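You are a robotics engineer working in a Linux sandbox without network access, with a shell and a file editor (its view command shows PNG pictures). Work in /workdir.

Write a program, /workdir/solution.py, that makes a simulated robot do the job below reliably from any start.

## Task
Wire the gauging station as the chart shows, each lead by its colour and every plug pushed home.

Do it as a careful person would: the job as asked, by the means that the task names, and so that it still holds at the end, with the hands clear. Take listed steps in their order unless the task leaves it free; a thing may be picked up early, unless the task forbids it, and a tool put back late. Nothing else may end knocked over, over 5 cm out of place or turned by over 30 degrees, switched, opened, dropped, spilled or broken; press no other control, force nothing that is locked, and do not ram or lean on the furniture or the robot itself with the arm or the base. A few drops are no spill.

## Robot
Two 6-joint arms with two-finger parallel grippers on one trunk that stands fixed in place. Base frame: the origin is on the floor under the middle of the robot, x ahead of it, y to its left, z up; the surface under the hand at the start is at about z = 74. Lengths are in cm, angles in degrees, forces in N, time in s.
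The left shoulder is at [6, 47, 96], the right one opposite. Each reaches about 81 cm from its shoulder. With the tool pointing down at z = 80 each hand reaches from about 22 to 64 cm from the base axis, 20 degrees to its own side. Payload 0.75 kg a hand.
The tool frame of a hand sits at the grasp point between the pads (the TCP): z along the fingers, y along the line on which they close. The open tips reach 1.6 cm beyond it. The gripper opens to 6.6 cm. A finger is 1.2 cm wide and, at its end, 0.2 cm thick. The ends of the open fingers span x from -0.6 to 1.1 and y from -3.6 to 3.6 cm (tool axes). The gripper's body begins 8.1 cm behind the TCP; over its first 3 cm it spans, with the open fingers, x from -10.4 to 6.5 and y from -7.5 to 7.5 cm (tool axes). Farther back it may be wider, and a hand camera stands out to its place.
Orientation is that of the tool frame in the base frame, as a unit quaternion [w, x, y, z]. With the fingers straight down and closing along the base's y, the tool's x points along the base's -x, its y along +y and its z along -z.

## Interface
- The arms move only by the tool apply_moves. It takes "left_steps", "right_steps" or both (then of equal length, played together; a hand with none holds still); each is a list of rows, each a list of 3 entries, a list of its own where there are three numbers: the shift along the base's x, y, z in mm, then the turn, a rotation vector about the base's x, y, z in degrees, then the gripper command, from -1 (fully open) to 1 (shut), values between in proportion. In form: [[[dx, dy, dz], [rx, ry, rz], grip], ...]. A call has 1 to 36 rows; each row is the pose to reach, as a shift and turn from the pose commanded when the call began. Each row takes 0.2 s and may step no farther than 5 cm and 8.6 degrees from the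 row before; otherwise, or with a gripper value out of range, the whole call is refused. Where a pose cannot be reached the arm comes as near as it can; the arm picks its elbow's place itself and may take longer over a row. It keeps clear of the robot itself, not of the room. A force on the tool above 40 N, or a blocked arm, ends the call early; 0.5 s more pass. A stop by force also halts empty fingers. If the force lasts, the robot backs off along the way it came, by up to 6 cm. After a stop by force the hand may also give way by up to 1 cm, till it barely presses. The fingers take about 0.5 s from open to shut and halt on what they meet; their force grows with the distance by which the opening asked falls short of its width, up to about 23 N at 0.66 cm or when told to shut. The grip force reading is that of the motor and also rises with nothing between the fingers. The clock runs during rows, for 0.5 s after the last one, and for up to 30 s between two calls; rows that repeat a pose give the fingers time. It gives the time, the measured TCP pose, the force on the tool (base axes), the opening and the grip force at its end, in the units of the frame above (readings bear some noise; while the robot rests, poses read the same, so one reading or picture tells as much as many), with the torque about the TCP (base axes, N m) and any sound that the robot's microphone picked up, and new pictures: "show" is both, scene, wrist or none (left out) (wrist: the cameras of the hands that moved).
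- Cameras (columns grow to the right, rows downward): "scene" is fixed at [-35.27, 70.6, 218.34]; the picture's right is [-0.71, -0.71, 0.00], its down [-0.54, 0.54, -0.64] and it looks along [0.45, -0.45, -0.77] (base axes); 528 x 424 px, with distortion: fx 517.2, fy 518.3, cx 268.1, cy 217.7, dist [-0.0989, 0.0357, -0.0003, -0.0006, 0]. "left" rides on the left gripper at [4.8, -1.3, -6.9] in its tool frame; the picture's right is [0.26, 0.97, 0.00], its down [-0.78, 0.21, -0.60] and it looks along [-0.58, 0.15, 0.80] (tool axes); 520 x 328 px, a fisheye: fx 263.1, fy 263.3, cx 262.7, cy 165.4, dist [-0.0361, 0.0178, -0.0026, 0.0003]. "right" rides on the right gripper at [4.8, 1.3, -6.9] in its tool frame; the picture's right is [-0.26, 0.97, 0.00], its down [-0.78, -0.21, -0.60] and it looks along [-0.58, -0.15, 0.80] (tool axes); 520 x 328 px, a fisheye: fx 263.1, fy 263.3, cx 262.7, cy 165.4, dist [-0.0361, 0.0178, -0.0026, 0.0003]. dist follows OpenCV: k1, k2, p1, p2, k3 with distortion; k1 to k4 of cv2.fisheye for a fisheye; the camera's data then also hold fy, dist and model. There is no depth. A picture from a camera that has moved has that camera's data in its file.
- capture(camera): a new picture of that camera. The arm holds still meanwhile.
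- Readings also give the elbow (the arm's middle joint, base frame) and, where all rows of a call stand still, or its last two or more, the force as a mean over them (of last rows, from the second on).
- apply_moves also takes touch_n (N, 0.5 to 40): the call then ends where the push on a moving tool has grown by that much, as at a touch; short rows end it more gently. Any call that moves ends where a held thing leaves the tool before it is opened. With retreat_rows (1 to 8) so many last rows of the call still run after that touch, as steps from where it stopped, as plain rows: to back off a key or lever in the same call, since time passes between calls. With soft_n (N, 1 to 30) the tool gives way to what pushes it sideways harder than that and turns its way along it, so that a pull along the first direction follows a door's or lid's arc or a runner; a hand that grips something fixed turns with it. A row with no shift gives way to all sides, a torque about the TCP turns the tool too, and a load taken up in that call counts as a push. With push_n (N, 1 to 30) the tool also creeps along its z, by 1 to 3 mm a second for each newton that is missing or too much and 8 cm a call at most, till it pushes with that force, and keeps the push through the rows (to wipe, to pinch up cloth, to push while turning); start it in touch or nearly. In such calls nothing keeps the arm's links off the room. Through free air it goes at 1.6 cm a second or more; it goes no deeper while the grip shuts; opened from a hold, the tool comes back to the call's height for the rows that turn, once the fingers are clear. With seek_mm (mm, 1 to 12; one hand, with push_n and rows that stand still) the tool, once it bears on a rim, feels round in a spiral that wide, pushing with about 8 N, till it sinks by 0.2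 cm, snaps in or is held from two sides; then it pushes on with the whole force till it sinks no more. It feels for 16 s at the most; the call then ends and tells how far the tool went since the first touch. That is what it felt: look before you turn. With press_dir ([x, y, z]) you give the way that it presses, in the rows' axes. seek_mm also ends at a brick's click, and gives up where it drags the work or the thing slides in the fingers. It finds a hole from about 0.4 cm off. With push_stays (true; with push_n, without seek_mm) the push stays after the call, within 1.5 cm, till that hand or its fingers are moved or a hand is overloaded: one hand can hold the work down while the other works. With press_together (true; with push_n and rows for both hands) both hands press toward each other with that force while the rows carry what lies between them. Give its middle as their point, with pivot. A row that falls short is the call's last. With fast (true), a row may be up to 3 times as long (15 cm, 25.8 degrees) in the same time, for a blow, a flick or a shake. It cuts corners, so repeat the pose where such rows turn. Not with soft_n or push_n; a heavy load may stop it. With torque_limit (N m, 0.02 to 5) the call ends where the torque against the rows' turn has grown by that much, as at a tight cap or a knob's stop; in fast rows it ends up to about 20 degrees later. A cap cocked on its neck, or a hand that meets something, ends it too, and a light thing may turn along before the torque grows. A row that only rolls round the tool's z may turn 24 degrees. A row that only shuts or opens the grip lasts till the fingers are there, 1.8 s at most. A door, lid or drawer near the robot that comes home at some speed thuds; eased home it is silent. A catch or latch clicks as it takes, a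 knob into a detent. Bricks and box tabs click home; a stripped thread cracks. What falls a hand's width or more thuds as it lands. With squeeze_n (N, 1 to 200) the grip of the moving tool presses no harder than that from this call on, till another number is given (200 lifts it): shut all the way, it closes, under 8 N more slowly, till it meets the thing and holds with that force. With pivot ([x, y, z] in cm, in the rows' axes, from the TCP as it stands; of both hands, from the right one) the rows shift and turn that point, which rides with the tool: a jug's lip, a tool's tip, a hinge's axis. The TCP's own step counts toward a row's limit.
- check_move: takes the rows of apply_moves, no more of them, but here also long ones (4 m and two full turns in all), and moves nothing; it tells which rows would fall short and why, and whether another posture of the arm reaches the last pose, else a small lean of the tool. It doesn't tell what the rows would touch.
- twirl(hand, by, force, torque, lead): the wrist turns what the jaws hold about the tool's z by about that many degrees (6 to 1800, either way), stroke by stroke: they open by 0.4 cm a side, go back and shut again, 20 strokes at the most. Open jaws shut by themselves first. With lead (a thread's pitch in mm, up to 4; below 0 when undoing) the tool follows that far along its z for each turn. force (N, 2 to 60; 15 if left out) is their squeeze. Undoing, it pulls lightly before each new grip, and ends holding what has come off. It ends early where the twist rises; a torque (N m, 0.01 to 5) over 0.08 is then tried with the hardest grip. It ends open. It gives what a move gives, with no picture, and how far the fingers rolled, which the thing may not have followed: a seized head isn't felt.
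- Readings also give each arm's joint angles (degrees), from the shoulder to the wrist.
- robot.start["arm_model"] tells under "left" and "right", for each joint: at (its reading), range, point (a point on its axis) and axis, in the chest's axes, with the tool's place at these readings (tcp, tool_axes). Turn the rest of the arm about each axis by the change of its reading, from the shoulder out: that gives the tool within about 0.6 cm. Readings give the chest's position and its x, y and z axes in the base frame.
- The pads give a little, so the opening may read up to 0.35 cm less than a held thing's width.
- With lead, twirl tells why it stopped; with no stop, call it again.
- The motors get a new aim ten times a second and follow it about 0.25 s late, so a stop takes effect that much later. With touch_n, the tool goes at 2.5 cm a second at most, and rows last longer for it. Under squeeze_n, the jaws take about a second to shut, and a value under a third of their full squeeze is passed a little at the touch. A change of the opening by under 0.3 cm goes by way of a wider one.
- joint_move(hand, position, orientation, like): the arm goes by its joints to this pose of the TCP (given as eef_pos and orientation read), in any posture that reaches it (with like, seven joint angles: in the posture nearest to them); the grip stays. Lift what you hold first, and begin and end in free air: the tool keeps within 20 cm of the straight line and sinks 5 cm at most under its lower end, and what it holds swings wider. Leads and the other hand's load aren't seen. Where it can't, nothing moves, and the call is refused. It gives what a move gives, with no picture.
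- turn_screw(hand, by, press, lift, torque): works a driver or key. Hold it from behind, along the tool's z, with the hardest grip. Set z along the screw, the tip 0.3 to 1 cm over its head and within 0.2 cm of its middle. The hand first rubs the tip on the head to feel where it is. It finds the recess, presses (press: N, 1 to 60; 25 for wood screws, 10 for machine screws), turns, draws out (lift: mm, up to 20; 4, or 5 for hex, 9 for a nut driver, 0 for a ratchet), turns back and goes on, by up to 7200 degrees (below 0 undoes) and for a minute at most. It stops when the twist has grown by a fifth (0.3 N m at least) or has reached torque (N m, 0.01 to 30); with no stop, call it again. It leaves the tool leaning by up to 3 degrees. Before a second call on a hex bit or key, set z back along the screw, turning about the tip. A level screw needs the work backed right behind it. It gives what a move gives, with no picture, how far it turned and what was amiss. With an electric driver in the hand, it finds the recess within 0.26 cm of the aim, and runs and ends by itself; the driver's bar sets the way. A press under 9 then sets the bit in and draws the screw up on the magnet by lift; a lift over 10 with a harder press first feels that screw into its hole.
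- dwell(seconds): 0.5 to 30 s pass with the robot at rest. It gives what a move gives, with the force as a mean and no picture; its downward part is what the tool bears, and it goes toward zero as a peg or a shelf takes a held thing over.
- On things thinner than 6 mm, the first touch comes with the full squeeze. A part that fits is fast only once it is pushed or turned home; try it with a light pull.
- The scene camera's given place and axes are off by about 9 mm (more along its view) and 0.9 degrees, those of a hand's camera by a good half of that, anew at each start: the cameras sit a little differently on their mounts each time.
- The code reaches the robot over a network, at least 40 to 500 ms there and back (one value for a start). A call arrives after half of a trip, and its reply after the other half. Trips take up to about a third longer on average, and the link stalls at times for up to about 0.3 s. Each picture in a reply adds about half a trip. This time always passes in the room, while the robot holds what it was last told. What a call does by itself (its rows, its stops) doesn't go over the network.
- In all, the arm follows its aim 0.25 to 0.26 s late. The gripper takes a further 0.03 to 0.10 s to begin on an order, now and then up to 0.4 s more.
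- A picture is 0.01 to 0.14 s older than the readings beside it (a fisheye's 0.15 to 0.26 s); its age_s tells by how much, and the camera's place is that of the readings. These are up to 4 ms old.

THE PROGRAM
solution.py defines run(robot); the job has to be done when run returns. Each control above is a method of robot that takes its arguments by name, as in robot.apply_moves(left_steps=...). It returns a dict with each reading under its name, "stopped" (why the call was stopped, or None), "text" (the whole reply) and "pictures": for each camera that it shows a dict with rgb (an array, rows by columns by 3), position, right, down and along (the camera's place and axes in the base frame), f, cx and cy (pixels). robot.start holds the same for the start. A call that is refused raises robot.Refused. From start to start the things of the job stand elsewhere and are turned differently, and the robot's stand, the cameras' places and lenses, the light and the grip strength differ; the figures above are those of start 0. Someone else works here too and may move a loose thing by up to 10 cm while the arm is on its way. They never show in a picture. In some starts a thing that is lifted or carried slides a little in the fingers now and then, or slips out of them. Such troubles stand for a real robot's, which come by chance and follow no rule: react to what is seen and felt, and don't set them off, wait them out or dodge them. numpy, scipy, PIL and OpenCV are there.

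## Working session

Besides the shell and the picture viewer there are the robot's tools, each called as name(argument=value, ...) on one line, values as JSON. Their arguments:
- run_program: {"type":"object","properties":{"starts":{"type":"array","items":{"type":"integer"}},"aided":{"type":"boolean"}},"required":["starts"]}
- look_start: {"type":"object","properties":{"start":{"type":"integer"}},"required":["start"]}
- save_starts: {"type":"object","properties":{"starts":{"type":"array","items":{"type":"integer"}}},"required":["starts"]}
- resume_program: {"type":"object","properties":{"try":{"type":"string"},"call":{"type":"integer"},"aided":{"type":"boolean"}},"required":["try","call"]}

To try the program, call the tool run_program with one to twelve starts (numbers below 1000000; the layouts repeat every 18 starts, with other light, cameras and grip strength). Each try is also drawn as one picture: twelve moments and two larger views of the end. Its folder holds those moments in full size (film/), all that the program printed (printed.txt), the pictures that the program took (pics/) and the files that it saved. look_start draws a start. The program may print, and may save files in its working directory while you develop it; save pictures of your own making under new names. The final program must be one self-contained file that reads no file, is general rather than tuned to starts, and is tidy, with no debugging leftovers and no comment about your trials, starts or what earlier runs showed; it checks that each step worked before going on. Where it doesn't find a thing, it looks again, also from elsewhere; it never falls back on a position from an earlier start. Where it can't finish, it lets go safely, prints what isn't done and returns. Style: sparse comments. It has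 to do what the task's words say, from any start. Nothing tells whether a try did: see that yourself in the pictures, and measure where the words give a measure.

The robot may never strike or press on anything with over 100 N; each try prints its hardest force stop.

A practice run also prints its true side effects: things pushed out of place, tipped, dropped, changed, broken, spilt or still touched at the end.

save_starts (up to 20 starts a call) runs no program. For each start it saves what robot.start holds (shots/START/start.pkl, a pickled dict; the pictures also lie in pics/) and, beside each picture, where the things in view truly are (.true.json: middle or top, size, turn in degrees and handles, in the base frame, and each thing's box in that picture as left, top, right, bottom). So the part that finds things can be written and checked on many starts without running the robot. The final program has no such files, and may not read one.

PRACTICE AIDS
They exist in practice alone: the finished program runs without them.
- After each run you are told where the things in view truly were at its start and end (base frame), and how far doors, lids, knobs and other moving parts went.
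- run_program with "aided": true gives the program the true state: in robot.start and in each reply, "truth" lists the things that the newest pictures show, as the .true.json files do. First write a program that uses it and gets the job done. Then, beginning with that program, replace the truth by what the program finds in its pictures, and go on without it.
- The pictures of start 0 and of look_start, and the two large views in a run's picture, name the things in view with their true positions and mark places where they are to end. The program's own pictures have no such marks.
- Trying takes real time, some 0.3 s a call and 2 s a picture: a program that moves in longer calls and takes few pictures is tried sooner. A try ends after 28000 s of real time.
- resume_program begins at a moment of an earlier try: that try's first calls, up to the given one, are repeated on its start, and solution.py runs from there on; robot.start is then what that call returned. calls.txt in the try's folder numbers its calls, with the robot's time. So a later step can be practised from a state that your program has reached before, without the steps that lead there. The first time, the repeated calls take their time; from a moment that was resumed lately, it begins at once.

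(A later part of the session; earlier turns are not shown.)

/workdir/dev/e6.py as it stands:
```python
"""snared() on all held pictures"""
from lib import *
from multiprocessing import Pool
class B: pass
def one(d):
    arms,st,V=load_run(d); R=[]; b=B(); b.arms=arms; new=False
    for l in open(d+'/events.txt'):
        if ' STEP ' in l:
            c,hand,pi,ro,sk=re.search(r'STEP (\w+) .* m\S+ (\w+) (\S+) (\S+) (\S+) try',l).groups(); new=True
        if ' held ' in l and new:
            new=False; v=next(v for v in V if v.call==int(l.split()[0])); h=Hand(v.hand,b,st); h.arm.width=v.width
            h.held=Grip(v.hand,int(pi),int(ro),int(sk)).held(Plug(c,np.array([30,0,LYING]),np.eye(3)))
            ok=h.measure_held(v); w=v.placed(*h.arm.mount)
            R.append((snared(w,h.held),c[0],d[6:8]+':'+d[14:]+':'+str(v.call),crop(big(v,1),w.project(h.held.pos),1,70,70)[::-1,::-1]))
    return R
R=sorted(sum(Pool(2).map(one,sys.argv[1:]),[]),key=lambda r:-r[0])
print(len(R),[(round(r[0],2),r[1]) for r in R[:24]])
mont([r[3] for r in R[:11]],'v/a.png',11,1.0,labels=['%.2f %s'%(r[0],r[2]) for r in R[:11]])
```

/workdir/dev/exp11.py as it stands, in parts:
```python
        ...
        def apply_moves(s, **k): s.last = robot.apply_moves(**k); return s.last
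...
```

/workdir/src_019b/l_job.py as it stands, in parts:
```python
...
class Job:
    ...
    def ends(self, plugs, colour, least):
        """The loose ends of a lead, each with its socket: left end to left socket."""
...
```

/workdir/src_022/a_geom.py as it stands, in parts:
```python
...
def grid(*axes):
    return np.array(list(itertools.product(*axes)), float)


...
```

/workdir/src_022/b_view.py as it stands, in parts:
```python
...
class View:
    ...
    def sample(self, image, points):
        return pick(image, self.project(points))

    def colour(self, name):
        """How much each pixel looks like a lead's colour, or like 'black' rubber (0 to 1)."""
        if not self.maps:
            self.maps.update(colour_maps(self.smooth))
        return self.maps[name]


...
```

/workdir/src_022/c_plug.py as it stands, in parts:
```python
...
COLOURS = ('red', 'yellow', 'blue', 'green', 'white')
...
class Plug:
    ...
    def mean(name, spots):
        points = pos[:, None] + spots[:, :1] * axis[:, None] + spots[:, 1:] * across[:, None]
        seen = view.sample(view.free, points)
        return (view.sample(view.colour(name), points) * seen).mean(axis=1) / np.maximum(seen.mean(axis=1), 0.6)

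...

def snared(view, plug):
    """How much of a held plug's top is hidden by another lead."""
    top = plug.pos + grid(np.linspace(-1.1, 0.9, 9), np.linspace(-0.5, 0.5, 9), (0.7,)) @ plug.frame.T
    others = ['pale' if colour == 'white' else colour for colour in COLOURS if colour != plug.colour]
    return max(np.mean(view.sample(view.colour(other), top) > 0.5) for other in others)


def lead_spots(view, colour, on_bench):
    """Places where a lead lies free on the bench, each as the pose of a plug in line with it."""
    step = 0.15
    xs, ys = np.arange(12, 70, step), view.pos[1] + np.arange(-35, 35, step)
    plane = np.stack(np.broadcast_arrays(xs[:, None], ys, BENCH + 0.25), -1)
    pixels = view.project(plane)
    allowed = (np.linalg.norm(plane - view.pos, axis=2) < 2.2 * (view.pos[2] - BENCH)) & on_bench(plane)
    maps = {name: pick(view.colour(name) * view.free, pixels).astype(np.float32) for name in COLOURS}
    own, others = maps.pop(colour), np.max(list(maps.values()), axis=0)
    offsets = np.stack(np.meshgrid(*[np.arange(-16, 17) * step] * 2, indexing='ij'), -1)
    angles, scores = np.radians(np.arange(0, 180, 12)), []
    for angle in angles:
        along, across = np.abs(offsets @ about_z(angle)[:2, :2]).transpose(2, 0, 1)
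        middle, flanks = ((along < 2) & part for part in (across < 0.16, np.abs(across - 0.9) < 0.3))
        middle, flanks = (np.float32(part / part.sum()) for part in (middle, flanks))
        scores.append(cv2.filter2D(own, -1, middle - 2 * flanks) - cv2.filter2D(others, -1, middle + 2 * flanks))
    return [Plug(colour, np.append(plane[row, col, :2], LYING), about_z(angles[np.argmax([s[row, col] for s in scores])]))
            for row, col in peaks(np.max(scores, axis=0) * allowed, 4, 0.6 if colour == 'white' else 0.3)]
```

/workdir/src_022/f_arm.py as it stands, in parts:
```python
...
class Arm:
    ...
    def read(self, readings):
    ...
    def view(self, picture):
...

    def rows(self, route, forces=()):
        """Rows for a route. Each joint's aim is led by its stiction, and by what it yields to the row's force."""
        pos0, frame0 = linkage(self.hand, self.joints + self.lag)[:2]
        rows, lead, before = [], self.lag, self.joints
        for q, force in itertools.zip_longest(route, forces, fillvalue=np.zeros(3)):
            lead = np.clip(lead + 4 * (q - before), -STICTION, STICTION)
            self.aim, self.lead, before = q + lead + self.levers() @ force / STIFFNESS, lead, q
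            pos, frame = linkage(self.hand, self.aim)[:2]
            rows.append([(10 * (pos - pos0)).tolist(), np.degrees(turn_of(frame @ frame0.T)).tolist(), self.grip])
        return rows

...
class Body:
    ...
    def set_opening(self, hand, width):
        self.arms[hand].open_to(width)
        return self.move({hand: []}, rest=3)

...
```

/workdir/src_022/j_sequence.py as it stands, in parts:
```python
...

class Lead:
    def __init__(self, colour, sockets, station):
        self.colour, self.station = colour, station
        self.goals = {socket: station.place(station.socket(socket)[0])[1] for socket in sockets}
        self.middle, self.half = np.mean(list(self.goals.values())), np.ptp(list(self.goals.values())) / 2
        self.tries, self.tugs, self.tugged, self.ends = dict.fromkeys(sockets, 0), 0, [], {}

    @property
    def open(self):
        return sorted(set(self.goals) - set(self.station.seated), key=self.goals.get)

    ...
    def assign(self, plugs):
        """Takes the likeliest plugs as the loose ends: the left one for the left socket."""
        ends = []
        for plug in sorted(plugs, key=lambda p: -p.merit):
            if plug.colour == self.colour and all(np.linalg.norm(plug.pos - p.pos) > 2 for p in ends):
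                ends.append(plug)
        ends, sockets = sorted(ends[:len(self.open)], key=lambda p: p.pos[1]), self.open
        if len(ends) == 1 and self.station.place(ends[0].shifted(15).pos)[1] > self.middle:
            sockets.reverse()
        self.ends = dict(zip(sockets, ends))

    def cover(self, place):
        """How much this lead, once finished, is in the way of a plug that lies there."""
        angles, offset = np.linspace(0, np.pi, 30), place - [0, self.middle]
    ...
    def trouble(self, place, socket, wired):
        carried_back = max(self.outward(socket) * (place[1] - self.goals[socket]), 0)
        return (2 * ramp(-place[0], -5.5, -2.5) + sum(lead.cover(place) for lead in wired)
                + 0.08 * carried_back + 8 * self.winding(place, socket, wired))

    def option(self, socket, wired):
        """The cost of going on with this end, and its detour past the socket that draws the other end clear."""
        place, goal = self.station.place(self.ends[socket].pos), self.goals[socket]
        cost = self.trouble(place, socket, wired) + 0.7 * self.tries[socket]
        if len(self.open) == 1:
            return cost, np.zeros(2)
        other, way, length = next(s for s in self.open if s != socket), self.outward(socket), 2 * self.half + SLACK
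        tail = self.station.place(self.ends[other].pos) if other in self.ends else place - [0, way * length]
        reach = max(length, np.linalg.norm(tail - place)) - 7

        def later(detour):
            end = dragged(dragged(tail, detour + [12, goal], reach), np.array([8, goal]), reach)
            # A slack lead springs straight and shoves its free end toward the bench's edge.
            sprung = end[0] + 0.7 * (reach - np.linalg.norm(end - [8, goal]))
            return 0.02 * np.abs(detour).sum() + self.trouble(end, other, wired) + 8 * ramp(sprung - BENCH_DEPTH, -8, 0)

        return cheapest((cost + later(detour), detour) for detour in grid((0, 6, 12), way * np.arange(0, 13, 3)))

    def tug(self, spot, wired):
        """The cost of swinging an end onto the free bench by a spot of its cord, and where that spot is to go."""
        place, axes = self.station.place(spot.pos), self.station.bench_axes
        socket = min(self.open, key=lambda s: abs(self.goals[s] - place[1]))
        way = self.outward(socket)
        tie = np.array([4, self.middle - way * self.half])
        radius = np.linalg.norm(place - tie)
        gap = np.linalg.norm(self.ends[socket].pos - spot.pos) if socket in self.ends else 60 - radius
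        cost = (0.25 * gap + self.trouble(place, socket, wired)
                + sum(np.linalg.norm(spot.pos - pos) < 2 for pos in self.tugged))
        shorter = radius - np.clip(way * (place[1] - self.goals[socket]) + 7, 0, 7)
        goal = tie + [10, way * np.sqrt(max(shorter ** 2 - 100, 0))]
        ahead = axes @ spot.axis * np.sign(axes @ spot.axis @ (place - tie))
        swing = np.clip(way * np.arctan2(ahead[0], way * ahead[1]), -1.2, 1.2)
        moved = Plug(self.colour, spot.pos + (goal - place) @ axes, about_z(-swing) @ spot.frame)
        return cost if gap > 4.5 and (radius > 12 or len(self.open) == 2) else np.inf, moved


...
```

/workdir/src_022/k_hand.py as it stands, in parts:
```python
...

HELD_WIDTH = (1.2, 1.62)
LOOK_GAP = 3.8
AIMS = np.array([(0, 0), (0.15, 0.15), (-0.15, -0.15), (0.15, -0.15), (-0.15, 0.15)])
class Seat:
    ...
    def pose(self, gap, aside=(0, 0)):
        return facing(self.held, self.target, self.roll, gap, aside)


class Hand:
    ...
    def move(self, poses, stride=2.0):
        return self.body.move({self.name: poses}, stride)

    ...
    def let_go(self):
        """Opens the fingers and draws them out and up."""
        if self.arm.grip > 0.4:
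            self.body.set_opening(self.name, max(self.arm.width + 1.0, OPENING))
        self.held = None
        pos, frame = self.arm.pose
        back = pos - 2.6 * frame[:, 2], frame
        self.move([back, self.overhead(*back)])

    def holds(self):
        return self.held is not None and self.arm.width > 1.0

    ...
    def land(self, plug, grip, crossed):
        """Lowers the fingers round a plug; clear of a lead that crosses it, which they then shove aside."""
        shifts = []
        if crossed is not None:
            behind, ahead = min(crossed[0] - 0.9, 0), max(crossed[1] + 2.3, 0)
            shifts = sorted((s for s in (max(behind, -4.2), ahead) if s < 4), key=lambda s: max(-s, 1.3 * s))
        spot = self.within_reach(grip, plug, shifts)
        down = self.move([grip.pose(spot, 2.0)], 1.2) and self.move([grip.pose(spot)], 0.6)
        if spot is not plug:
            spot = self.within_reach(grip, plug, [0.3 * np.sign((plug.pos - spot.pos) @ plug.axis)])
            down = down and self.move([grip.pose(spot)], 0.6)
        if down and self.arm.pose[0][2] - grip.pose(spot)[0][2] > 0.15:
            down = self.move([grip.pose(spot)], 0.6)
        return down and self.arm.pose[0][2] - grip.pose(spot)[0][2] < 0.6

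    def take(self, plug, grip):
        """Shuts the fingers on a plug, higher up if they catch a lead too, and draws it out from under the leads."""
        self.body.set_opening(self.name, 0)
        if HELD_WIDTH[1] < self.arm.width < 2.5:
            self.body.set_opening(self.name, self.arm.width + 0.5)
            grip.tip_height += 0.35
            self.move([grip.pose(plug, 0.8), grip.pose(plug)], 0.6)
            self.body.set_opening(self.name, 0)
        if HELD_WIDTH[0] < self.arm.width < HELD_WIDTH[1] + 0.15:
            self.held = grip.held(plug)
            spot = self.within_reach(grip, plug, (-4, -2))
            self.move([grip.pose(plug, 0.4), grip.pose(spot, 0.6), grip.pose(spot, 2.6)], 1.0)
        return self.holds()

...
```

View /workdir/v/a.png

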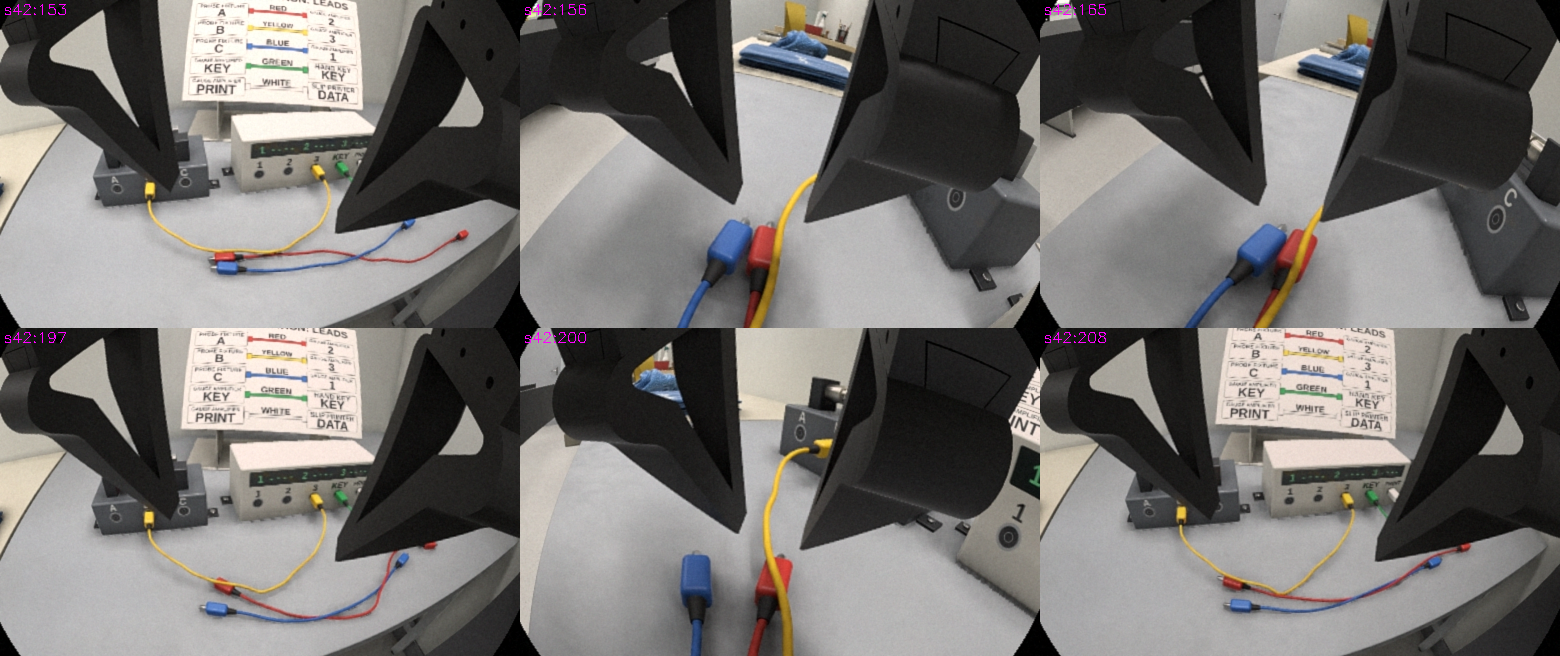

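```bash
cd /workdir && OMP_NUM_THREADS=1 python3 dev/e6.py runs/023_* 2>&1 | tail -1 | sed 's/np.float64//g' | cut -c1-250
```

```text
66 [((0.78), 'b'), ((0.77), 'b'), ((0.4), 'r'), ((0.31), 'r'), ((0.22), 'r'), ((0.09), 'g'), ((0.05), 'g'), ((0.02), 'b'), ((0.02), 'g'), ((0.02), 'b'), ((0.01), 'y'), ((0.0), 'r'), ((0.0), 'r'), ((0.0), 'b'), ((0.0), 'y'), ((0.0), 'y'), ((0.0), 'g')
```

View /workdir/v/a.png

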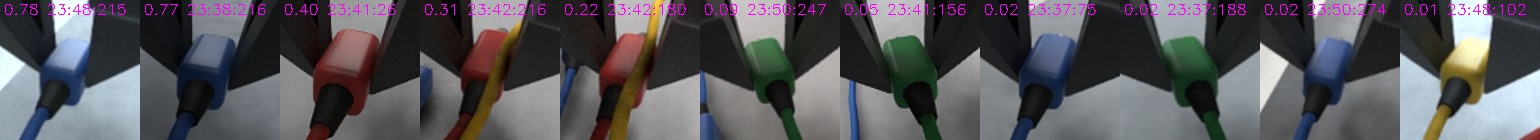

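```bash
cd /workdir && python3 - <<'E'
def sub(f,a,b):
    s=open(f).read(); assert s.count(a)==1,(f,a,s.count(a)); open(f,'w').write(s.replace(a,b))
sub('src/c_plug.py','''    """How much of a held plug's top is hidden by another lead."""
    top = plug.pos + grid(np.linspace(-1.1, 0.9, 9), np.linspace(-0.5, 0.5, 9), (0.7,)) @ plug.frame.T
    others = ['pale' if colour == 'white' else colour for colour in COLOURS if colour != plug.colour]
    return max(np.mean(view.sample(view.colour(other), top) > 0.5) for other in others)
''','''    """How much of both the top and the rear of a held plug is hidden by another lead."""
    across = np.linspace(-0.55, 0.55, 9)
    faces = grid(np.linspace(-1.1, 0.9, 9), across, (0.7,)), grid((-1.4,), across, np.linspace(-0.3, 0.3, 5))
    others = ['pale' if colour == 'white' else colour for colour in COLOURS if colour != plug.colour]
    return max(min(np.mean(view.sample(view.colour(other), plug.pos + face @ plug.frame.T) > 0.5) for face in faces)
               for other in others)
''')
f='src/k_hand.py'
sub(f,'''            behind, ahead = min(crossed[0] - 0.9, 0), max(crossed[1] + 2.3, 0)
            shifts = sorted((s for s in (max(behind, -4.2), ahead) if s < 4), key=lambda s: max(-s, 1.3 * s))
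''','''            behind, ahead = min(crossed[0] - 0.9, 0), max(crossed[1] + 2.3, 0)
            shifts = sorted((s for s in (behind, ahead) if -4.5 < s < 4), key=lambda s: max(-s, 1.3 * s))
''')
sub(f,"if down and self.arm.pose[0][2] - grip.pose(spot)[0][2] > 0.15:","if down and 0.15 < self.arm.pose[0][2] - grip.pose(spot)[0][2] < 0.6:")
sub(f,'''        self.body.set_opening(self.name, 0)
        if HELD_WIDTH[1] < self.arm.width < 2.5:
            self.body.set_opening(self.name, self.arm.width + 0.5)
            grip.tip_height += 0.35
            self.move([grip.pose(plug, 0.8), grip.pose(plug)], 0.6)
            self.body.set_opening(self.name, 0)
        if HELD_WIDTH[0] < self.arm.width < HELD_WIDTH[1] + 0.15:
''','''        self.body.set_opening(self.name, FEEL_OPENING)
        if HELD_WIDTH[1] < self.arm.width < 2.5:
            self.body.set_opening(self.name, self.arm.width + 0.5)
            grip.tip_height += 0.35
            self.move([grip.pose(plug, 0.8), grip.pose(plug)], 0.6)
            self.body.set_opening(self.name, FEEL_OPENING)
        if self.clamp():
''')
sub(f,'''    def take(self, plug, grip):''','''    def clamp(self):
        """Shuts the fingers hard, but only if they have met something as wide as a plug's body."""
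        return HELD_WIDTH[0] < self.arm.width < HELD_WIDTH[1] + 0.2 and self.body.set_opening(self.name, 0)

    def take(self, plug, grip):''')
sub(f,"HELD_WIDTH = (1.2, 1.62)\n","FEEL_OPENING, HELD_WIDTH = 1.1, (1.27, 1.66)\n")
sub(f,"if self.arm.grip > 0.4:","if self.arm.grip > 0.45:")
sub(f,'''            self.body.set_opening(self.name, 0)
            self.held = held
            if not self.holds():
                return False
''','''            self.body.set_opening(self.name, FEEL_OPENING)
            if self.arm.width < HELD_WIDTH[0]:
                return False
            self.held = held
            self.body.set_opening(self.name, 0)
''')
f='src/j_sequence.py'
sub(f,'''        self.ends = dict(zip(sockets, ends))
''','''        self.ends = dict(zip(sockets, ends))
        self.neighbours = {socket: {p.colour for p in plugs if p.colour != self.colour and crowds(p, end)}
                           for socket, end in self.ends.items()}
''')
sub(f,"self.tries, self.tugs, self.tugged, self.ends = dict.fromkeys(sockets, 0), 0, [], {}","self.tries, self.tugs, self.tugged = dict.fromkeys(sockets, 0), 0, []\n        self.ends, self.neighbours = {}, {}")
sub(f,'''class Lead:''','''def crowds(other, plug):
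    """Whether another plug lies where the fingers would come down."""
    points = (other.pos + np.outer((-1, 0, 1), other.axis) - plug.pos) @ plug.frame
    return bool((np.abs(points[:, :2]) < (1.8, 2.7)).all(axis=1).any())


class Lead:''')
sub(f,'''        cost = self.trouble(place, socket, wired) + 0.7 * self.tries[socket]
''','''        cost = (self.trouble(place, socket, wired) + 0.7 * self.tries[socket]
                + 4 * len(self.neighbours[socket] - {lead.colour for lead in wired}))
''')
sub(f,'''        cost = (0.25 * gap + self.trouble(place, socket, wired)
''','''        cost = (0.25 * gap + self.trouble(place, socket, wired) - self.tries[socket]
''')
E
OMP_NUM_THREADS=1 python3 dev/e6.py runs/023_* runs/021_start{23,32} runs/019_start5 2>&1 | tail -1 | sed 's/np.float64//g' | cut -c1-250
cat > /tmp/x.py <<'E'
def run(robot):
    for w in (1.1,0):
        r=robot.apply_moves(left_steps=[[[0,0,0],[0,0,0],1-2*w/6.6]]*4)
        print(w,r['stopped'],r['left_width'],r['left_gripper_force'],r['left_wrist_force'],[(t['centre'],t['tilt']) for t in r.get('truth',[]) if t['name']=='red plug'][:1],re.findall('heard.*',r['text']))
E
python3 build.py /tmp/x.py
```

```text
97 [((0.33), 'r'), ((0.3), 'r'), ((0.23), 'y'), ((0.22), 'r'), ((0.0), 'r'), ((0.0), 'r'), ((0.0), 'b'), ((0.0), 'b'), ((0.0), 'y'), ((0.0), 'y'), ((0.0), 'g'), ((0.0), 'g'), ((0.0), 'w'), ((0.0), 'w'), ((0.0), 'r'), ((0.0), 'r'), ((0.0), 'y'), ((0.0
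```

resume_program(try="023_start42", call=203, aided=true)

```text
start 42: the program ran to its end; ended at 410 s after 2 calls; force stops 1, the hardest at 40 N; side effects: gs red lead is still touched; gs yellow lead is still touched; picture: runs/024_start42/film.png
truly, at the start (base frame, cm): red lead middle [32.8, -8.8, 74.3]; red plug middle [37.9, 12.9, 74.7], turned 27.0 degrees; red plug middle [28.4, -30.6, 74.7], turned -31.0 degrees; yellow lead middle [42.7, 7.4, 74.3]; yellow plug middle [39.7, 29.6, 74.7], turned 133.0 degrees; yellow plug middle [45.9, -14.9, 74.7], turned -61.0 degrees; blue lead middle [33.4, -3.9, 74.5]; blue plug middle [33.6, 12.5, 74.7], turned -71.0 degrees; blue plug middle [35.8, -20.2, 74.7], turned -66.0 degrees; green lead middle [39.4, -24.1, 74.3]; green plug middle [35.7, -8.0, 74.7], turned -123.0 degrees; green plug middle [44.5, -39.7, 74.7], turned 101.0 degrees; white lead middle [40.7, -6.3, 74.3]; white plug middle [43.9, 13.9, 74.7], turned -122.0 degrees; white plug middle [38.4, -26.7, 74.7], turned 20.0 degrees
truly, at the end (base frame, cm): red lead middle [33.6, -5.7, 74.5]; red plug middle [39.6, 14.2, 75.0], turned -132.0 degrees; red plug middle [35.5, -27.2, 74.7], turned -32.0 degrees; yellow lead middle [41.6, 10.0, 77.1]; yellow plug middle [50.0, 22.4, 78.0], turned -89.0 degrees; yellow plug middle [50.0, -6.7, 78.0], turned 174.0 degrees; blue lead middle [31.9, -1.7, 74.5]; blue plug middle [34.4, 14.3, 74.7], turned -18.0 degrees; blue plug middle [34.3, -17.8, 74.8], turned 14.0 degrees; green lead middle [42.2, -21.4, 76.5]; green plug middle [50.1, -12.4, 78.0], turned 105.0 degrees; green plug middle [50.1, -29.5, 78.0], turned 88.0 degrees; white lead middle [40.9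, -29.9, 76.1]; white plug middle [50.1, -17.8, 78.0], turned 91.0 degrees; white plug middle [50.0, -42.4, 78.0], turned 89.0 degrees; wiring chart middle [77.4, -6.5, 92.3], turned -103.0 degrees
1.1 None 1.15 2.3 [3.4, -9.9, -3.5] [([39.0, 13.6, 75.0], 100)] []
0 None 0.22 28.7 [2.2, -3.3, 0.3] [([39.6, 14.2, 75.0], 100)] []
```

```bash
cd /workdir && python3 - <<'E'
s=open('src/c_plug.py').read()
a=s.index("def snared("); b=s.index("def lead_spots(")
s=s[:a]+'''def snared(view, plug):
    """How much of a held plug is hidden by another lead; a white one must cross its rear too, unlike a sheen."""
    def share(colour, face):
        return np.mean(view.sample(view.colour(colour), plug.pos + face @ plug.frame.T) > 0.5)

    across = np.linspace(-0.55, 0.55, 9)
    top, rear = grid(np.linspace(-1.1, 0.9, 9), across, (0.7,)), grid((-1.4,), across, np.linspace(-0.3, 0.3, 5))
    return max(min(share('pale', top), share('pale', rear)) if colour == 'white' else share(colour, top)
               for colour in COLOURS if colour != plug.colour)


'''+s[b:]
open('src/c_plug.py','w').write(s)
E
OMP_NUM_THREADS=1 python3 dev/e6.py runs/023_* runs/021_start{23,32} runs/019_start5 2>&1 | tail -1 | sed 's/np.float64//g' | cut -c1-150
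sed -i 's/    def rows(self, route, forces=()):/    def rows(self, route, forces=()):/' src/f_arm.py; python3 build.py dev/hook3.py; OMP_NUM_THREADS=1 python3 dev/e3.py | sed -n '7p;13p'; grep -n "width > 1.56\|holds(self)" -A1 src/*.py
```

```text
97 [((0.42), 'r'), ((0.36), 'r'), ((0.33), 'r'), ((0.3), 'r'), ((0.23), 'y'), ((0.22), 'r'), ((0.0), 'r'), ((0.0), 'r'), ((0.0), 'b'), ((0.0), 'b'), (
6 0.2s  | wDA 0.2(10.6) 0,-9 r1.1 | gKE 1.0(5.5) 0,9 r0.5 | rA 0.5(10.3) 0,0 l0.8 | bC 1.4(23.9) 0,6 l0.5 | yB 1.1(20.1) 12,6 l0.5
12 0.2s  | rA 2.2(5.6) 0,9 l2.9 | y3 1.0(1.0) 0,-3 r1.4 | wDA 0.2(29.2) 0,-9 r1.1 | gKE 1.6(4.2) 0,-6 r0.7 | bC 0.9(9.7) 0,0 l0.6
src/k_hand.py:47:    def holds(self):
src/k_hand.py-48-        return self.held is not None and self.arm.width > 1.0
--
src/l_job.py:86:        if hand.holds() and tries < 5 and (hand.arm.width > 1.56 or hand.is_snared()):
src/l_job.py-87-            # Laid crosswise, the plug can be had without the other lead.
```

```bash
cd /workdir && ls && wc -l src/*.py solution.py && ls runs | tail -20
```

```text
build.py
dev
mont.py
pics
runs
shots
solution.py
src
src_013
src_019b
src_022
start0
v
    75 src/a_geom.py
   121 src/b_view.py
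   224 src/c_plug.py
    67 src/d_socket.py
    56 src/e_finger.py
   216 src/f_arm.py
   197 src/g_station.py
    88 src/h_chart.py
    89 src/i_survey.py
   155 src/j_plan.py
   112 src/j_sequence.py
   221 src/k_hand.py
   176 src/l_job.py
    20 src/m_run.py
  1911 solution.py
  3728 total
019_start10
019_start13
019_start3
019_start5
019_start7
020_start5
021_start23
021_start25
021_start26
021_start31
021_start32
021_start34
022_start23
023_start37
023_start38
023_start41
023_start42
023_start48
023_start50
024_start42
```

```bash
cd /workdir && cat build.py && cat src/a_geom.py src/b_view.py src/f_arm.py
```

```text
import sys, glob
parts=[open(f).read().rstrip('\n')+'\n' for f in sorted(glob.glob('/workdir/src/*.py'))]+[open(f).read() for f in sys.argv[1:]]
open('/workdir/solution.py','w').write('\n\n'.join(parts))
compile(open('/workdir/solution.py').read(),'solution.py','exec')
"""Wires the gauging station: reads the chart, then plugs in both ends of each lead.

Lengths are in cm. A frame is a rotation matrix whose columns are its axes.
"""
import copy
import functools
import itertools
import re

import cv2
import numpy as np
from PIL import Image, ImageDraw, ImageFont
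from scipy.ndimage import percentile_filter
from scipy.optimize import linear_sum_assignment
from scipy.spatial.transform import Rotation

BENCH = 74.0
HANDS = ('left', 'right')
SIDE = {'left': 1.0, 'right': -1.0}
X, Y, Z = np.eye(3)


# Geometry

def unit(v):
    return v / np.maximum(np.linalg.norm(v, axis=-1, keepdims=True), 1e-9)


def turn(vector):
    return cv2.Rodrigues(np.asarray(vector, float))[0]


def turn_of(frame):
    return Rotation.from_matrix(frame).as_rotvec()


def about_y(angle):
    c, s = np.cos(angle), np.sin(angle)
    return np.array([[c, 0, s], [0, 1, 0], [-s, 0, c]])


def about_z(angle):
    c, s = np.cos(angle), np.sin(angle)
    return np.array([[c, -s, 0], [s, c, 0], [0, 0, 1]])


def heading(vector):
    return float(np.degrees(np.arctan2(vector[1], vector[0])))


def tool_frame(yaw, pitch, roll=0.0):
    """Fingers down, leaning by pitch toward yaw and by roll about that way; camera behind."""
    return (about_z(np.radians(yaw)) @ turn(np.radians(roll) * X)
            @ about_y(-np.radians(pitch)) @ np.diag([-1.0, 1.0, -1.0]))


def near(first, second, distance, angle):
    """Whether two poses are within a distance and an angle of each other."""
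    swing = np.degrees(np.linalg.norm(turn_of(first[1] @ second[1].T)))
    return np.linalg.norm(first[0] - second[0]) < distance and swing < angle


def grid(*axes):
    return np.array(list(itertools.product(*axes)), float)


def box_distance(points, low, high):
    beyond = np.maximum(points - high, low - points)
    return np.linalg.norm(np.maximum(beyond, 0), axis=-1) + np.minimum(beyond.max(axis=-1), 0)


def ramp(value, low, high):
    return np.clip((value - low) / (high - low), 0, 1)


# Pictures

class View:
    """A picture of a hand's fisheye camera, with the camera's pose."""

    def __init__(self, picture):
        self.rgb = picture['rgb'].astype(np.float32)
        self.pos = np.array(picture['position'], float)
        u, _, vt = np.linalg.svd(np.array([picture[k] for k in ('right', 'down', 'along')], float).T)
        self.frame = u @ vt
        self.focal = np.array([picture['f'], picture['fy']])
        self.centre = np.array([picture['cx'], picture['cy']])
        self.lens = np.append(np.asarray(picture['dist'], float)[3::-1], 1.0)
        self.grey = self.rgb.mean(axis=2)
        self.smooth = cv2.GaussianBlur(self.rgb, (0, 0), 0.6)
        rows, cols = np.indices(self.grey.shape)
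        self.round = np.float32(np.linalg.norm((np.dstack([cols, rows]) - self.centre) / self.focal, axis=2) < 0.95)
        self.free = self.round
        self.maps = {}

    def placed(self, pos, frame):
        view = copy.copy(self)
        view.pos, view.frame = pos, frame
        return view

    def project(self, points):
        q = (points - self.pos) @ self.frame
        radius = np.maximum(np.hypot(q[..., 0], q[..., 1]), 1e-9)
        angle = np.minimum(np.arctan2(radius, q[..., 2]), 1.8)
        scale = angle * np.polyval(self.lens, angle ** 2) / radius
        return q[..., :2] * scale[..., None] * self.focal + self.centre

    def rays(self, pixels):
        flat = (np.asarray(pixels, float) - self.centre) / self.focal
        radius = angle = np.linalg.norm(flat, axis=-1, keepdims=True)
        for _ in range(5):
            angle = radius / np.polyval(self.lens, angle ** 2)
        return np.concatenate([unit(flat) * np.sin(angle), np.cos(angle)], -1) @ self.frame.T

    def sample(self, image, points):
        return pick(image, self.project(points))

    def colour(self, name):
        """How much each pixel looks like a lead's colour, or like 'black' rubber (0 to 1)."""
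        if not self.maps:
            self.maps.update(colour_maps(self.smooth))
        return self.maps[name]


def pick(image, pixels):
    """Bilinear samples of an image; 0 outside it."""
    flat = np.asarray(pixels, np.float32).reshape(-1, 2)
    padded = np.pad(flat, ((0, -len(flat) % 256), (0, 0))).reshape(-1, 256, 2)
    values = cv2.remap(image, padded, None, cv2.INTER_LINEAR)
    return values.reshape(-1, *image.shape[2:])[:len(flat)].reshape(*pixels.shape[:-1], *image.shape[2:])


def local_level(grey, plain, usual):
    """How bright the plain surface around each pixel is."""
    level, weight = (cv2.resize(np.float32(image), None, fx=0.2, fy=0.2, interpolation=cv2.INTER_AREA)
                     for image in (grey, plain))
    filler = cv2.GaussianBlur(level * weight + 1e-3 * usual, (0, 0), 3) / cv2.GaussianBlur(weight + 1e-3, (0, 0), 3)
    return cv2.resize(percentile_filter(np.where(weight > 0.8, level, filler), 68, 17), grey.shape[::-1])


def colour_maps(rgb):
    top, low = rgb.max(axis=2), rgb.min(axis=2)
    plain = (top > np.percentile(top, 55)) & (low > 0.7 * top) & (top < 250)
    tint = np.median(rgb[plain], axis=0) if plain.any() else np.full(3, 150, np.float32)
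    balanced = rgb * (tint.mean() / tint)
    r, g, b = (balanced / (balanced.max(axis=2, keepdims=True) + 12)).transpose(2, 0, 1)
    grey = balanced.mean(axis=2)
    pale = 1 - ramp(np.maximum(np.maximum(r, g), b) - np.minimum(np.minimum(r, g), b), 0.18, 0.32)
    around = local_level(grey, pale * (grey > 0.6 * tint.mean()), tint.mean())
    return {'red': ramp(r - g - np.abs(g - b), 0.12, 0.32),
            'yellow': ramp(np.minimum(g - b, 1.5 * (r - b) - 0.2), 0.18, 0.36),
            'blue': ramp(b - np.maximum(r, g), 0.2, 0.36),
            'green': ramp(g - np.maximum(r, b), 0.12, 0.3),
            'white': ramp(grey / around, 1.01, 1.11) * pale,
            'black': (1 - ramp(balanced.max(axis=2) / tint.mean(), 0.47, 0.74)).astype(np.float32),
            'pale': pale * ramp(grey / tint.mean(), 0.35, 0.55)}


def peaks(score, radius, least):
    """Rows and columns of a map's local maxima, best first."""
    wide = cv2.dilate(score, np.ones((2 * radius + 1,) * 2, np.uint8))
    found = []
    for spot in sorted(np.argwhere((score >= wide) & (score > least)), key=lambda s: -score[tuple(s)]):
        if all(np.abs(spot - other).max() > radius for other in found):
            found.append(spot)
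    return found


def edge_offsets(profile, offsets, weight):
    """Where each row of edge strengths peaks, to a fraction of a step, and how strongly."""
    best = np.clip(np.argmax(profile * weight, axis=1), 1, len(offsets) - 2)
    rows = np.arange(len(profile))
    a, b, c = (profile[rows, best + k] for k in (-1, 0, 1))
    shift = np.clip(0.5 * (a - c) / np.minimum(a - 2 * b + c, -1e-6), -1, 1)
    return offsets[best] + shift * (offsets[1] - offsets[0]), b


def pose_step(view, pos, frame, model, normals, gaps, weights, prior):
    """One robust Gauss-Newton step that moves a model's outline onto the edges found.

    prior is (pos, frame, spread): the expected pose and its spread, in that frame's axes.
    """
    pos0, frame0, spread = prior
    arms = model @ frame.T
    pixels = view.project(pos + arms)
    moves = [np.broadcast_to(a, arms.shape) for a in frame0.T] + [np.cross(a, arms) for a in frame0.T]
    jac = np.array([((view.project(pos + arms + 1e-3 * m) - pixels) * normals).sum(1) for m in moves]).T / 1e-3
    away = np.r_[pos - pos0, turn_of(frame @ frame0.T)].reshape(2, 3) @ frame0
    stiff = 1 / np.asarray(spread) ** 2
    step = np.zeros(6)
    for width in (2.5, 1.2, 0.7):
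        w = weights / (1 + ((gaps - jac @ step) / width) ** 2)
        step = np.linalg.solve(jac.T * w @ jac + np.diag(stiff), jac.T * w @ gaps - stiff * away.ravel())
    return pos + frame0 @ step[:3], turn(frame0 @ step[3:]) @ frame, gaps - jac @ step


# Arms. Joints: shoulder turn and lift, elbow, forearm roll, wrist bend, tool roll.

UPPER_ARM, FOREARM, WRIST, ELBOW_KINK = 30.594, 30.0, 20.0, np.radians(11.31)
JOINT_RANGE = np.radians([(-175, 175), (-104, 70), (2, 178), (-175, 175), (-105, 126), (-175, 175)])
STICTION = np.radians([0.1, 0.6, 0.4, 0.2, 0.2, 0.3])
STIFFNESS = np.array([6500, 21500, 35000, 2300, 9000, 1000])  # N cm per radian
FULL_OPENING = 6.6
TRUNK_FRONT, TRUNK_TOP = 17.5, 92
HAND_CORNERS = np.r_[grid((-3, 3), (-7.6, 7.6), (-7.2, -10.2)), grid((6.8,), (-3.4, 3.4), (-6.3, -11)),
                     grid((-11.2,), (-2.6, 2.6), (-9.3, -13.5)), [(0, 0, 1.6)]]


def shoulder(hand):
    return np.array([6.0, 47.0 * SIDE[hand], 96.0])


def linkage(hand, q):
    """The tool's place and frame, and each joint's axis and a point on it."""
    swung = about_z(q[0])
    elbow = shoulder(hand) + UPPER_ARM * (swung @ about_y(q[1] + ELBOW_KINK))[:, 2]
    forearm = swung @ about_y(q[1] + q[2])
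    wrist = elbow + FOREARM * forearm[:, 2]
    rolled = forearm @ about_z(q[3])
    frame = rolled @ about_y(q[4]) @ about_z(q[5])
    axes = np.array([Z, swung[:, 1], swung[:, 1], forearm[:, 2], rolled[:, 1], frame[:, 2]])
    points = np.array([shoulder(hand), shoulder(hand), elbow, wrist, wrist, wrist])
    return wrist + WRIST * frame[:, 2], frame, axes, points


def joints_for(hand, pos, frame):
    """The elbow-up posture for a pose; the elbow is straight where the pose is out of reach."""
    wrist = pos - WRIST * frame[:, 2] - shoulder(hand)
    span = min(np.linalg.norm(wrist), UPPER_ARM + FOREARM - 1e-3)
    swing = np.arctan2(wrist[1], wrist[0])
    lift = (np.arctan2(np.hypot(wrist[0], wrist[1]), wrist[2])
            - np.arccos((UPPER_ARM ** 2 + span ** 2 - FOREARM ** 2) / (2 * UPPER_ARM * span)))
    bend = np.arccos((span ** 2 - UPPER_ARM ** 2 - FOREARM ** 2) / (2 * UPPER_ARM * FOREARM))
    rest = (about_z(swing) @ about_y(lift + bend)).T @ frame
    return np.array([swing, lift - ELBOW_KINK, bend + ELBOW_KINK, np.arctan2(rest[1, 2], rest[0, 2]),
                     np.arccos(np.clip(rest[2, 2], -1, 1)), np.arctan2(rest[2, 1], -rest[2, 0])])


def straight_leg(hand, q, pos, frame, stride):
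    """Postures along a straight line to a pose; the tool rolls the way that its range allows."""
    start, first = linkage(hand, q)[:2]
    normal = np.cross(first[:, 2], frame[:, 2])
    tilt = unit(normal) * np.arctan2(np.linalg.norm(normal), first[:, 2] @ frame[:, 2])
    short = turn_of((turn(tilt) @ first).T @ frame)[2]
    legs = []
    for roll in (short, short - np.copysign(2 * np.pi, short)):
        swing = np.degrees(np.hypot(roll, np.linalg.norm(tilt)))
        shares = np.linspace(0, 1, int(max(np.linalg.norm(pos - start) / stride, swing / 6)) + 2)
        legs.append(np.array([joints_for(hand, start + s * (pos - start), turn(s * tilt) @ first @ about_z(s * roll))
                              for s in shares]))
    return min(legs, key=lambda leg: np.abs(np.diff(leg[:, 5])).max() > 1.5 * np.pi)


def joint_leg(hand, q, goal, stride):
    """Postures along a straight line in the joints."""
    for count in itertools.count(2):
        leg = np.linspace(q, goal, count)
        poses = [linkage(hand, posture)[:2] for posture in leg]
        if all(near(a, b, stride, 6) for a, b in zip(poses, poses[1:])) and np.abs(leg[1] - q).max() < 0.2:
            return leg


class Arm:
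    """An arm's state, with what has been learnt of its joints' offsets and its camera's mount."""

    def __init__(self, hand, readings):
        self.hand, self.grip = hand, -1.0
        self.offsets, self.lag = np.zeros(6), np.zeros(6)
        self.read(readings)
        view = View(readings['pictures'][hand])
        pos, frame = linkage(hand, self.joints)[:2]
        self.given_mount = self.measured_mount = self.mount = ((view.pos - pos) @ frame, frame.T @ view.frame)
        self.mount_fits = []

    def read(self, readings):
        sign = -SIDE[self.hand]
        q = np.radians(readings[self.hand + '_joint angles'])[[0, 1, 3, 4, 5, 6]] * [sign, 1, 1, sign, 1, sign]
        pos, frame, axes, points = linkage(self.hand, q)
        told = Rotation.from_quat(np.roll(readings[self.hand + '_orientation'], -1)).as_matrix()
        jac = np.r_[np.cross(axes, pos - points).T, 8 * axes.T]
        miss = np.r_[readings[self.hand + '_eef_pos'] - pos, 8 * turn_of(told @ frame.T)]
        self.joints = q + np.linalg.solve(jac.T @ jac + 50 * np.eye(6), jac.T @ miss)
        self.width = readings[self.hand + '_width']

    @property
    def pose(self):
        return linkage(self.hand, self.joints + self.offsets)[:2]

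    def open_to(self, width):
        self.grip = float(1 - 2 * width / FULL_OPENING)

    def place(self, view):
        pos, frame = linkage(self.hand, view.joints + self.offsets)[:2]
        view.pos, view.frame = pos + frame @ self.mount[0], frame @ self.mount[1]

    def view(self, picture):
        view = View(picture)
        view.hand, view.joints, view.marks = self.hand, self.joints, {}
        if len(self.mount_fits) < 5 and self.width > 6:
            self.measure_mount(view)
        view.free = view.round * (1 - finger_mask(view.placed(*self.mount), self.width))
        self.place(view)
        return view

    def measure_mount(self, view):
        pos, frame, score = fit_mount(view.placed(*self.given_mount), self.width)
        if score > 0.75:
            self.mount_fits.append(np.r_[pos, turn_of(frame @ self.given_mount[1].T)])
            fit = np.median(self.mount_fits, axis=0)
            self.measured_mount = self.mount = (fit[:3], turn(fit[3:]) @ self.given_mount[1])

    def strain(self, pos, frame):
        """0 for an easy posture, rising to 1 at the limits of the arm."""
        q = joints_for(self.hand, pos, frame) - self.offsets
        room = np.degrees(np.minimum(q - JOINT_RANGE[:, 0], JOINT_RANGE[:, 1] - q)).min()
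        pos, frame = linkage(self.hand, q)[:2]
        corners = pos + HAND_CORNERS @ frame.T
        gap = np.maximum(corners[:, 0] - TRUNK_FRONT, corners[:, 2] - TRUNK_TOP).min()
        return max((25 - room) / 21, (50 - np.degrees(q[2] - ELBOW_KINK)) / 34, (35 - np.degrees(q[4])) / 25, 1 - gap / 2, 0)

    def eased(self, pos, frame):
        """The pose itself or, where that is awkward, one that points farther down or lies more to this arm's side."""
        for shift in range(0, 13, 3):
            poses = [(pos + shift * SIDE[self.hand] * Y, frame @ about_y(angle)) for angle in np.radians(range(0, 26, 5))]
            pose = min(poses, key=lambda pose: max(self.strain(*pose), 0.6))
            if self.strain(*pose) < 1:
                break
        return pose

    def route(self, stops, stride):
        """Joint readings through these poses, straight unless the wrist would flip on the way."""
        route = [self.joints + self.offsets]
        for pos, frame in stops:
            leg = straight_leg(self.hand, route[-1], pos, frame, stride)
            if leg[:, 4].min() < np.radians(15) or np.abs(np.diff(leg, axis=0)).max() > np.radians(25):
                leg = joint_leg(self.hand, route[-1], leg[-1], stride)
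            route += list(leg[1:])
        return [q - self.offsets for q in route[1:]] or [self.joints]

    def levers(self):
        """How the fingertips move with each joint."""
        pos, frame, axes, pivots = linkage(self.hand, self.joints + self.offsets)
        return np.cross(axes, pos + frame[:, 2] - pivots)

    def slide(self, way):
        """How the fingertips slide along a wall for each cm that they are sent into it."""
        give = self.levers().T @ (self.levers() @ way / STIFFNESS)
        return way - give / (give @ way)

    def rows(self, route, forces=()):
        """Rows for a route. Each joint's aim is led by its stiction, and by what it yields to the row's force."""
        pos0, frame0 = linkage(self.hand, self.joints + self.lag)[:2]
        rows, lead, before = [], self.lag, self.joints
        for q, force in itertools.zip_longest(route, forces, fillvalue=np.zeros(3)):
            lead = np.clip(lead + 4 * (q - before), -STICTION, STICTION)
            self.aim, self.lead, before = q + lead + self.levers() @ force / STIFFNESS, lead, q
            pos, frame = linkage(self.hand, self.aim)[:2]
            rows.append([(10 * (pos - pos0)).tolist(), np.degrees(turn_of(frame @ frame0.T)).tolist(), self.grip])
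        return rows

    def arrive(self, readings, completed, touching):
        before = self.joints
        self.read(readings)
        self.lag = (self.aim - self.joints) * completed
        if completed and not touching:
            slid = ramp(np.abs(self.joints - before), np.radians(0.5), np.radians(2))
            self.lag = (1 - slid) * np.clip(self.lag, -STICTION, STICTION) + slid * self.lead


class Body:
    """The robot's two arms, moved in true coordinates, and its ear for the sockets' latches."""

    def __init__(self, robot):
        self.robot = robot
        self.arms = {hand: Arm(hand, robot.start) for hand in HANDS}
        self.latched = 0

    def listen(self, reply):
        heard = ' '.join(re.findall(r'^heard: (.*)', reply['text'], re.MULTILINE))
        self.latched += heard.count('snap') - heard.count('pop')
        return reply

    def call(self, rows, touching=False):
        reply = self.listen(self.robot.apply_moves(**{hand + '_steps': steps for hand, steps in rows.items()}))
        completed = not reply['stopped'] and 'out of reach' not in reply['text']
        for hand in rows:
            self.arms[hand].arrive(reply, completed, touching)
        return completed

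    def move(self, stops, stride=2.7, rest=1):
        """Takes each hand through its list of poses; False if something stopped it."""
        routes = {hand: self.arms[hand].route(poses, stride) for hand, poses in stops.items()}
        count = max(map(len, routes.values())) + rest
        return all(self.call({hand: self.arms[hand].rows([route[min(k, len(route) - 1)] for k in part])
                              for hand, route in routes.items()})
                   for part in np.array_split(range(count), -(-count // 27)))

    def push(self, hand, stops, force):
        """Takes a hand through its poses against something, leans on that with a force and eases off."""
        arm = self.arms[hand]
        route = arm.route(stops, 0.3)
        steps = int(np.linalg.norm(force) / 4) + 1
        shares = np.r_[np.zeros(len(route) - 1), np.linspace(0, 1, steps + 1)[1:], np.ones(4), np.linspace(1, 0, steps + 1)[1:]]
        route += route[-1:] * (len(shares) - len(route))
        return self.call({hand: arm.rows(route, np.outer(shares, force))}, touching=True)

    def set_opening(self, hand, width):
        self.arms[hand].open_to(width)
        return self.move({hand: []}, rest=3)

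    def look(self, hand):
        return self.arms[hand].view(self.listen(self.robot.capture(camera=hand))['pictures'][hand])
```

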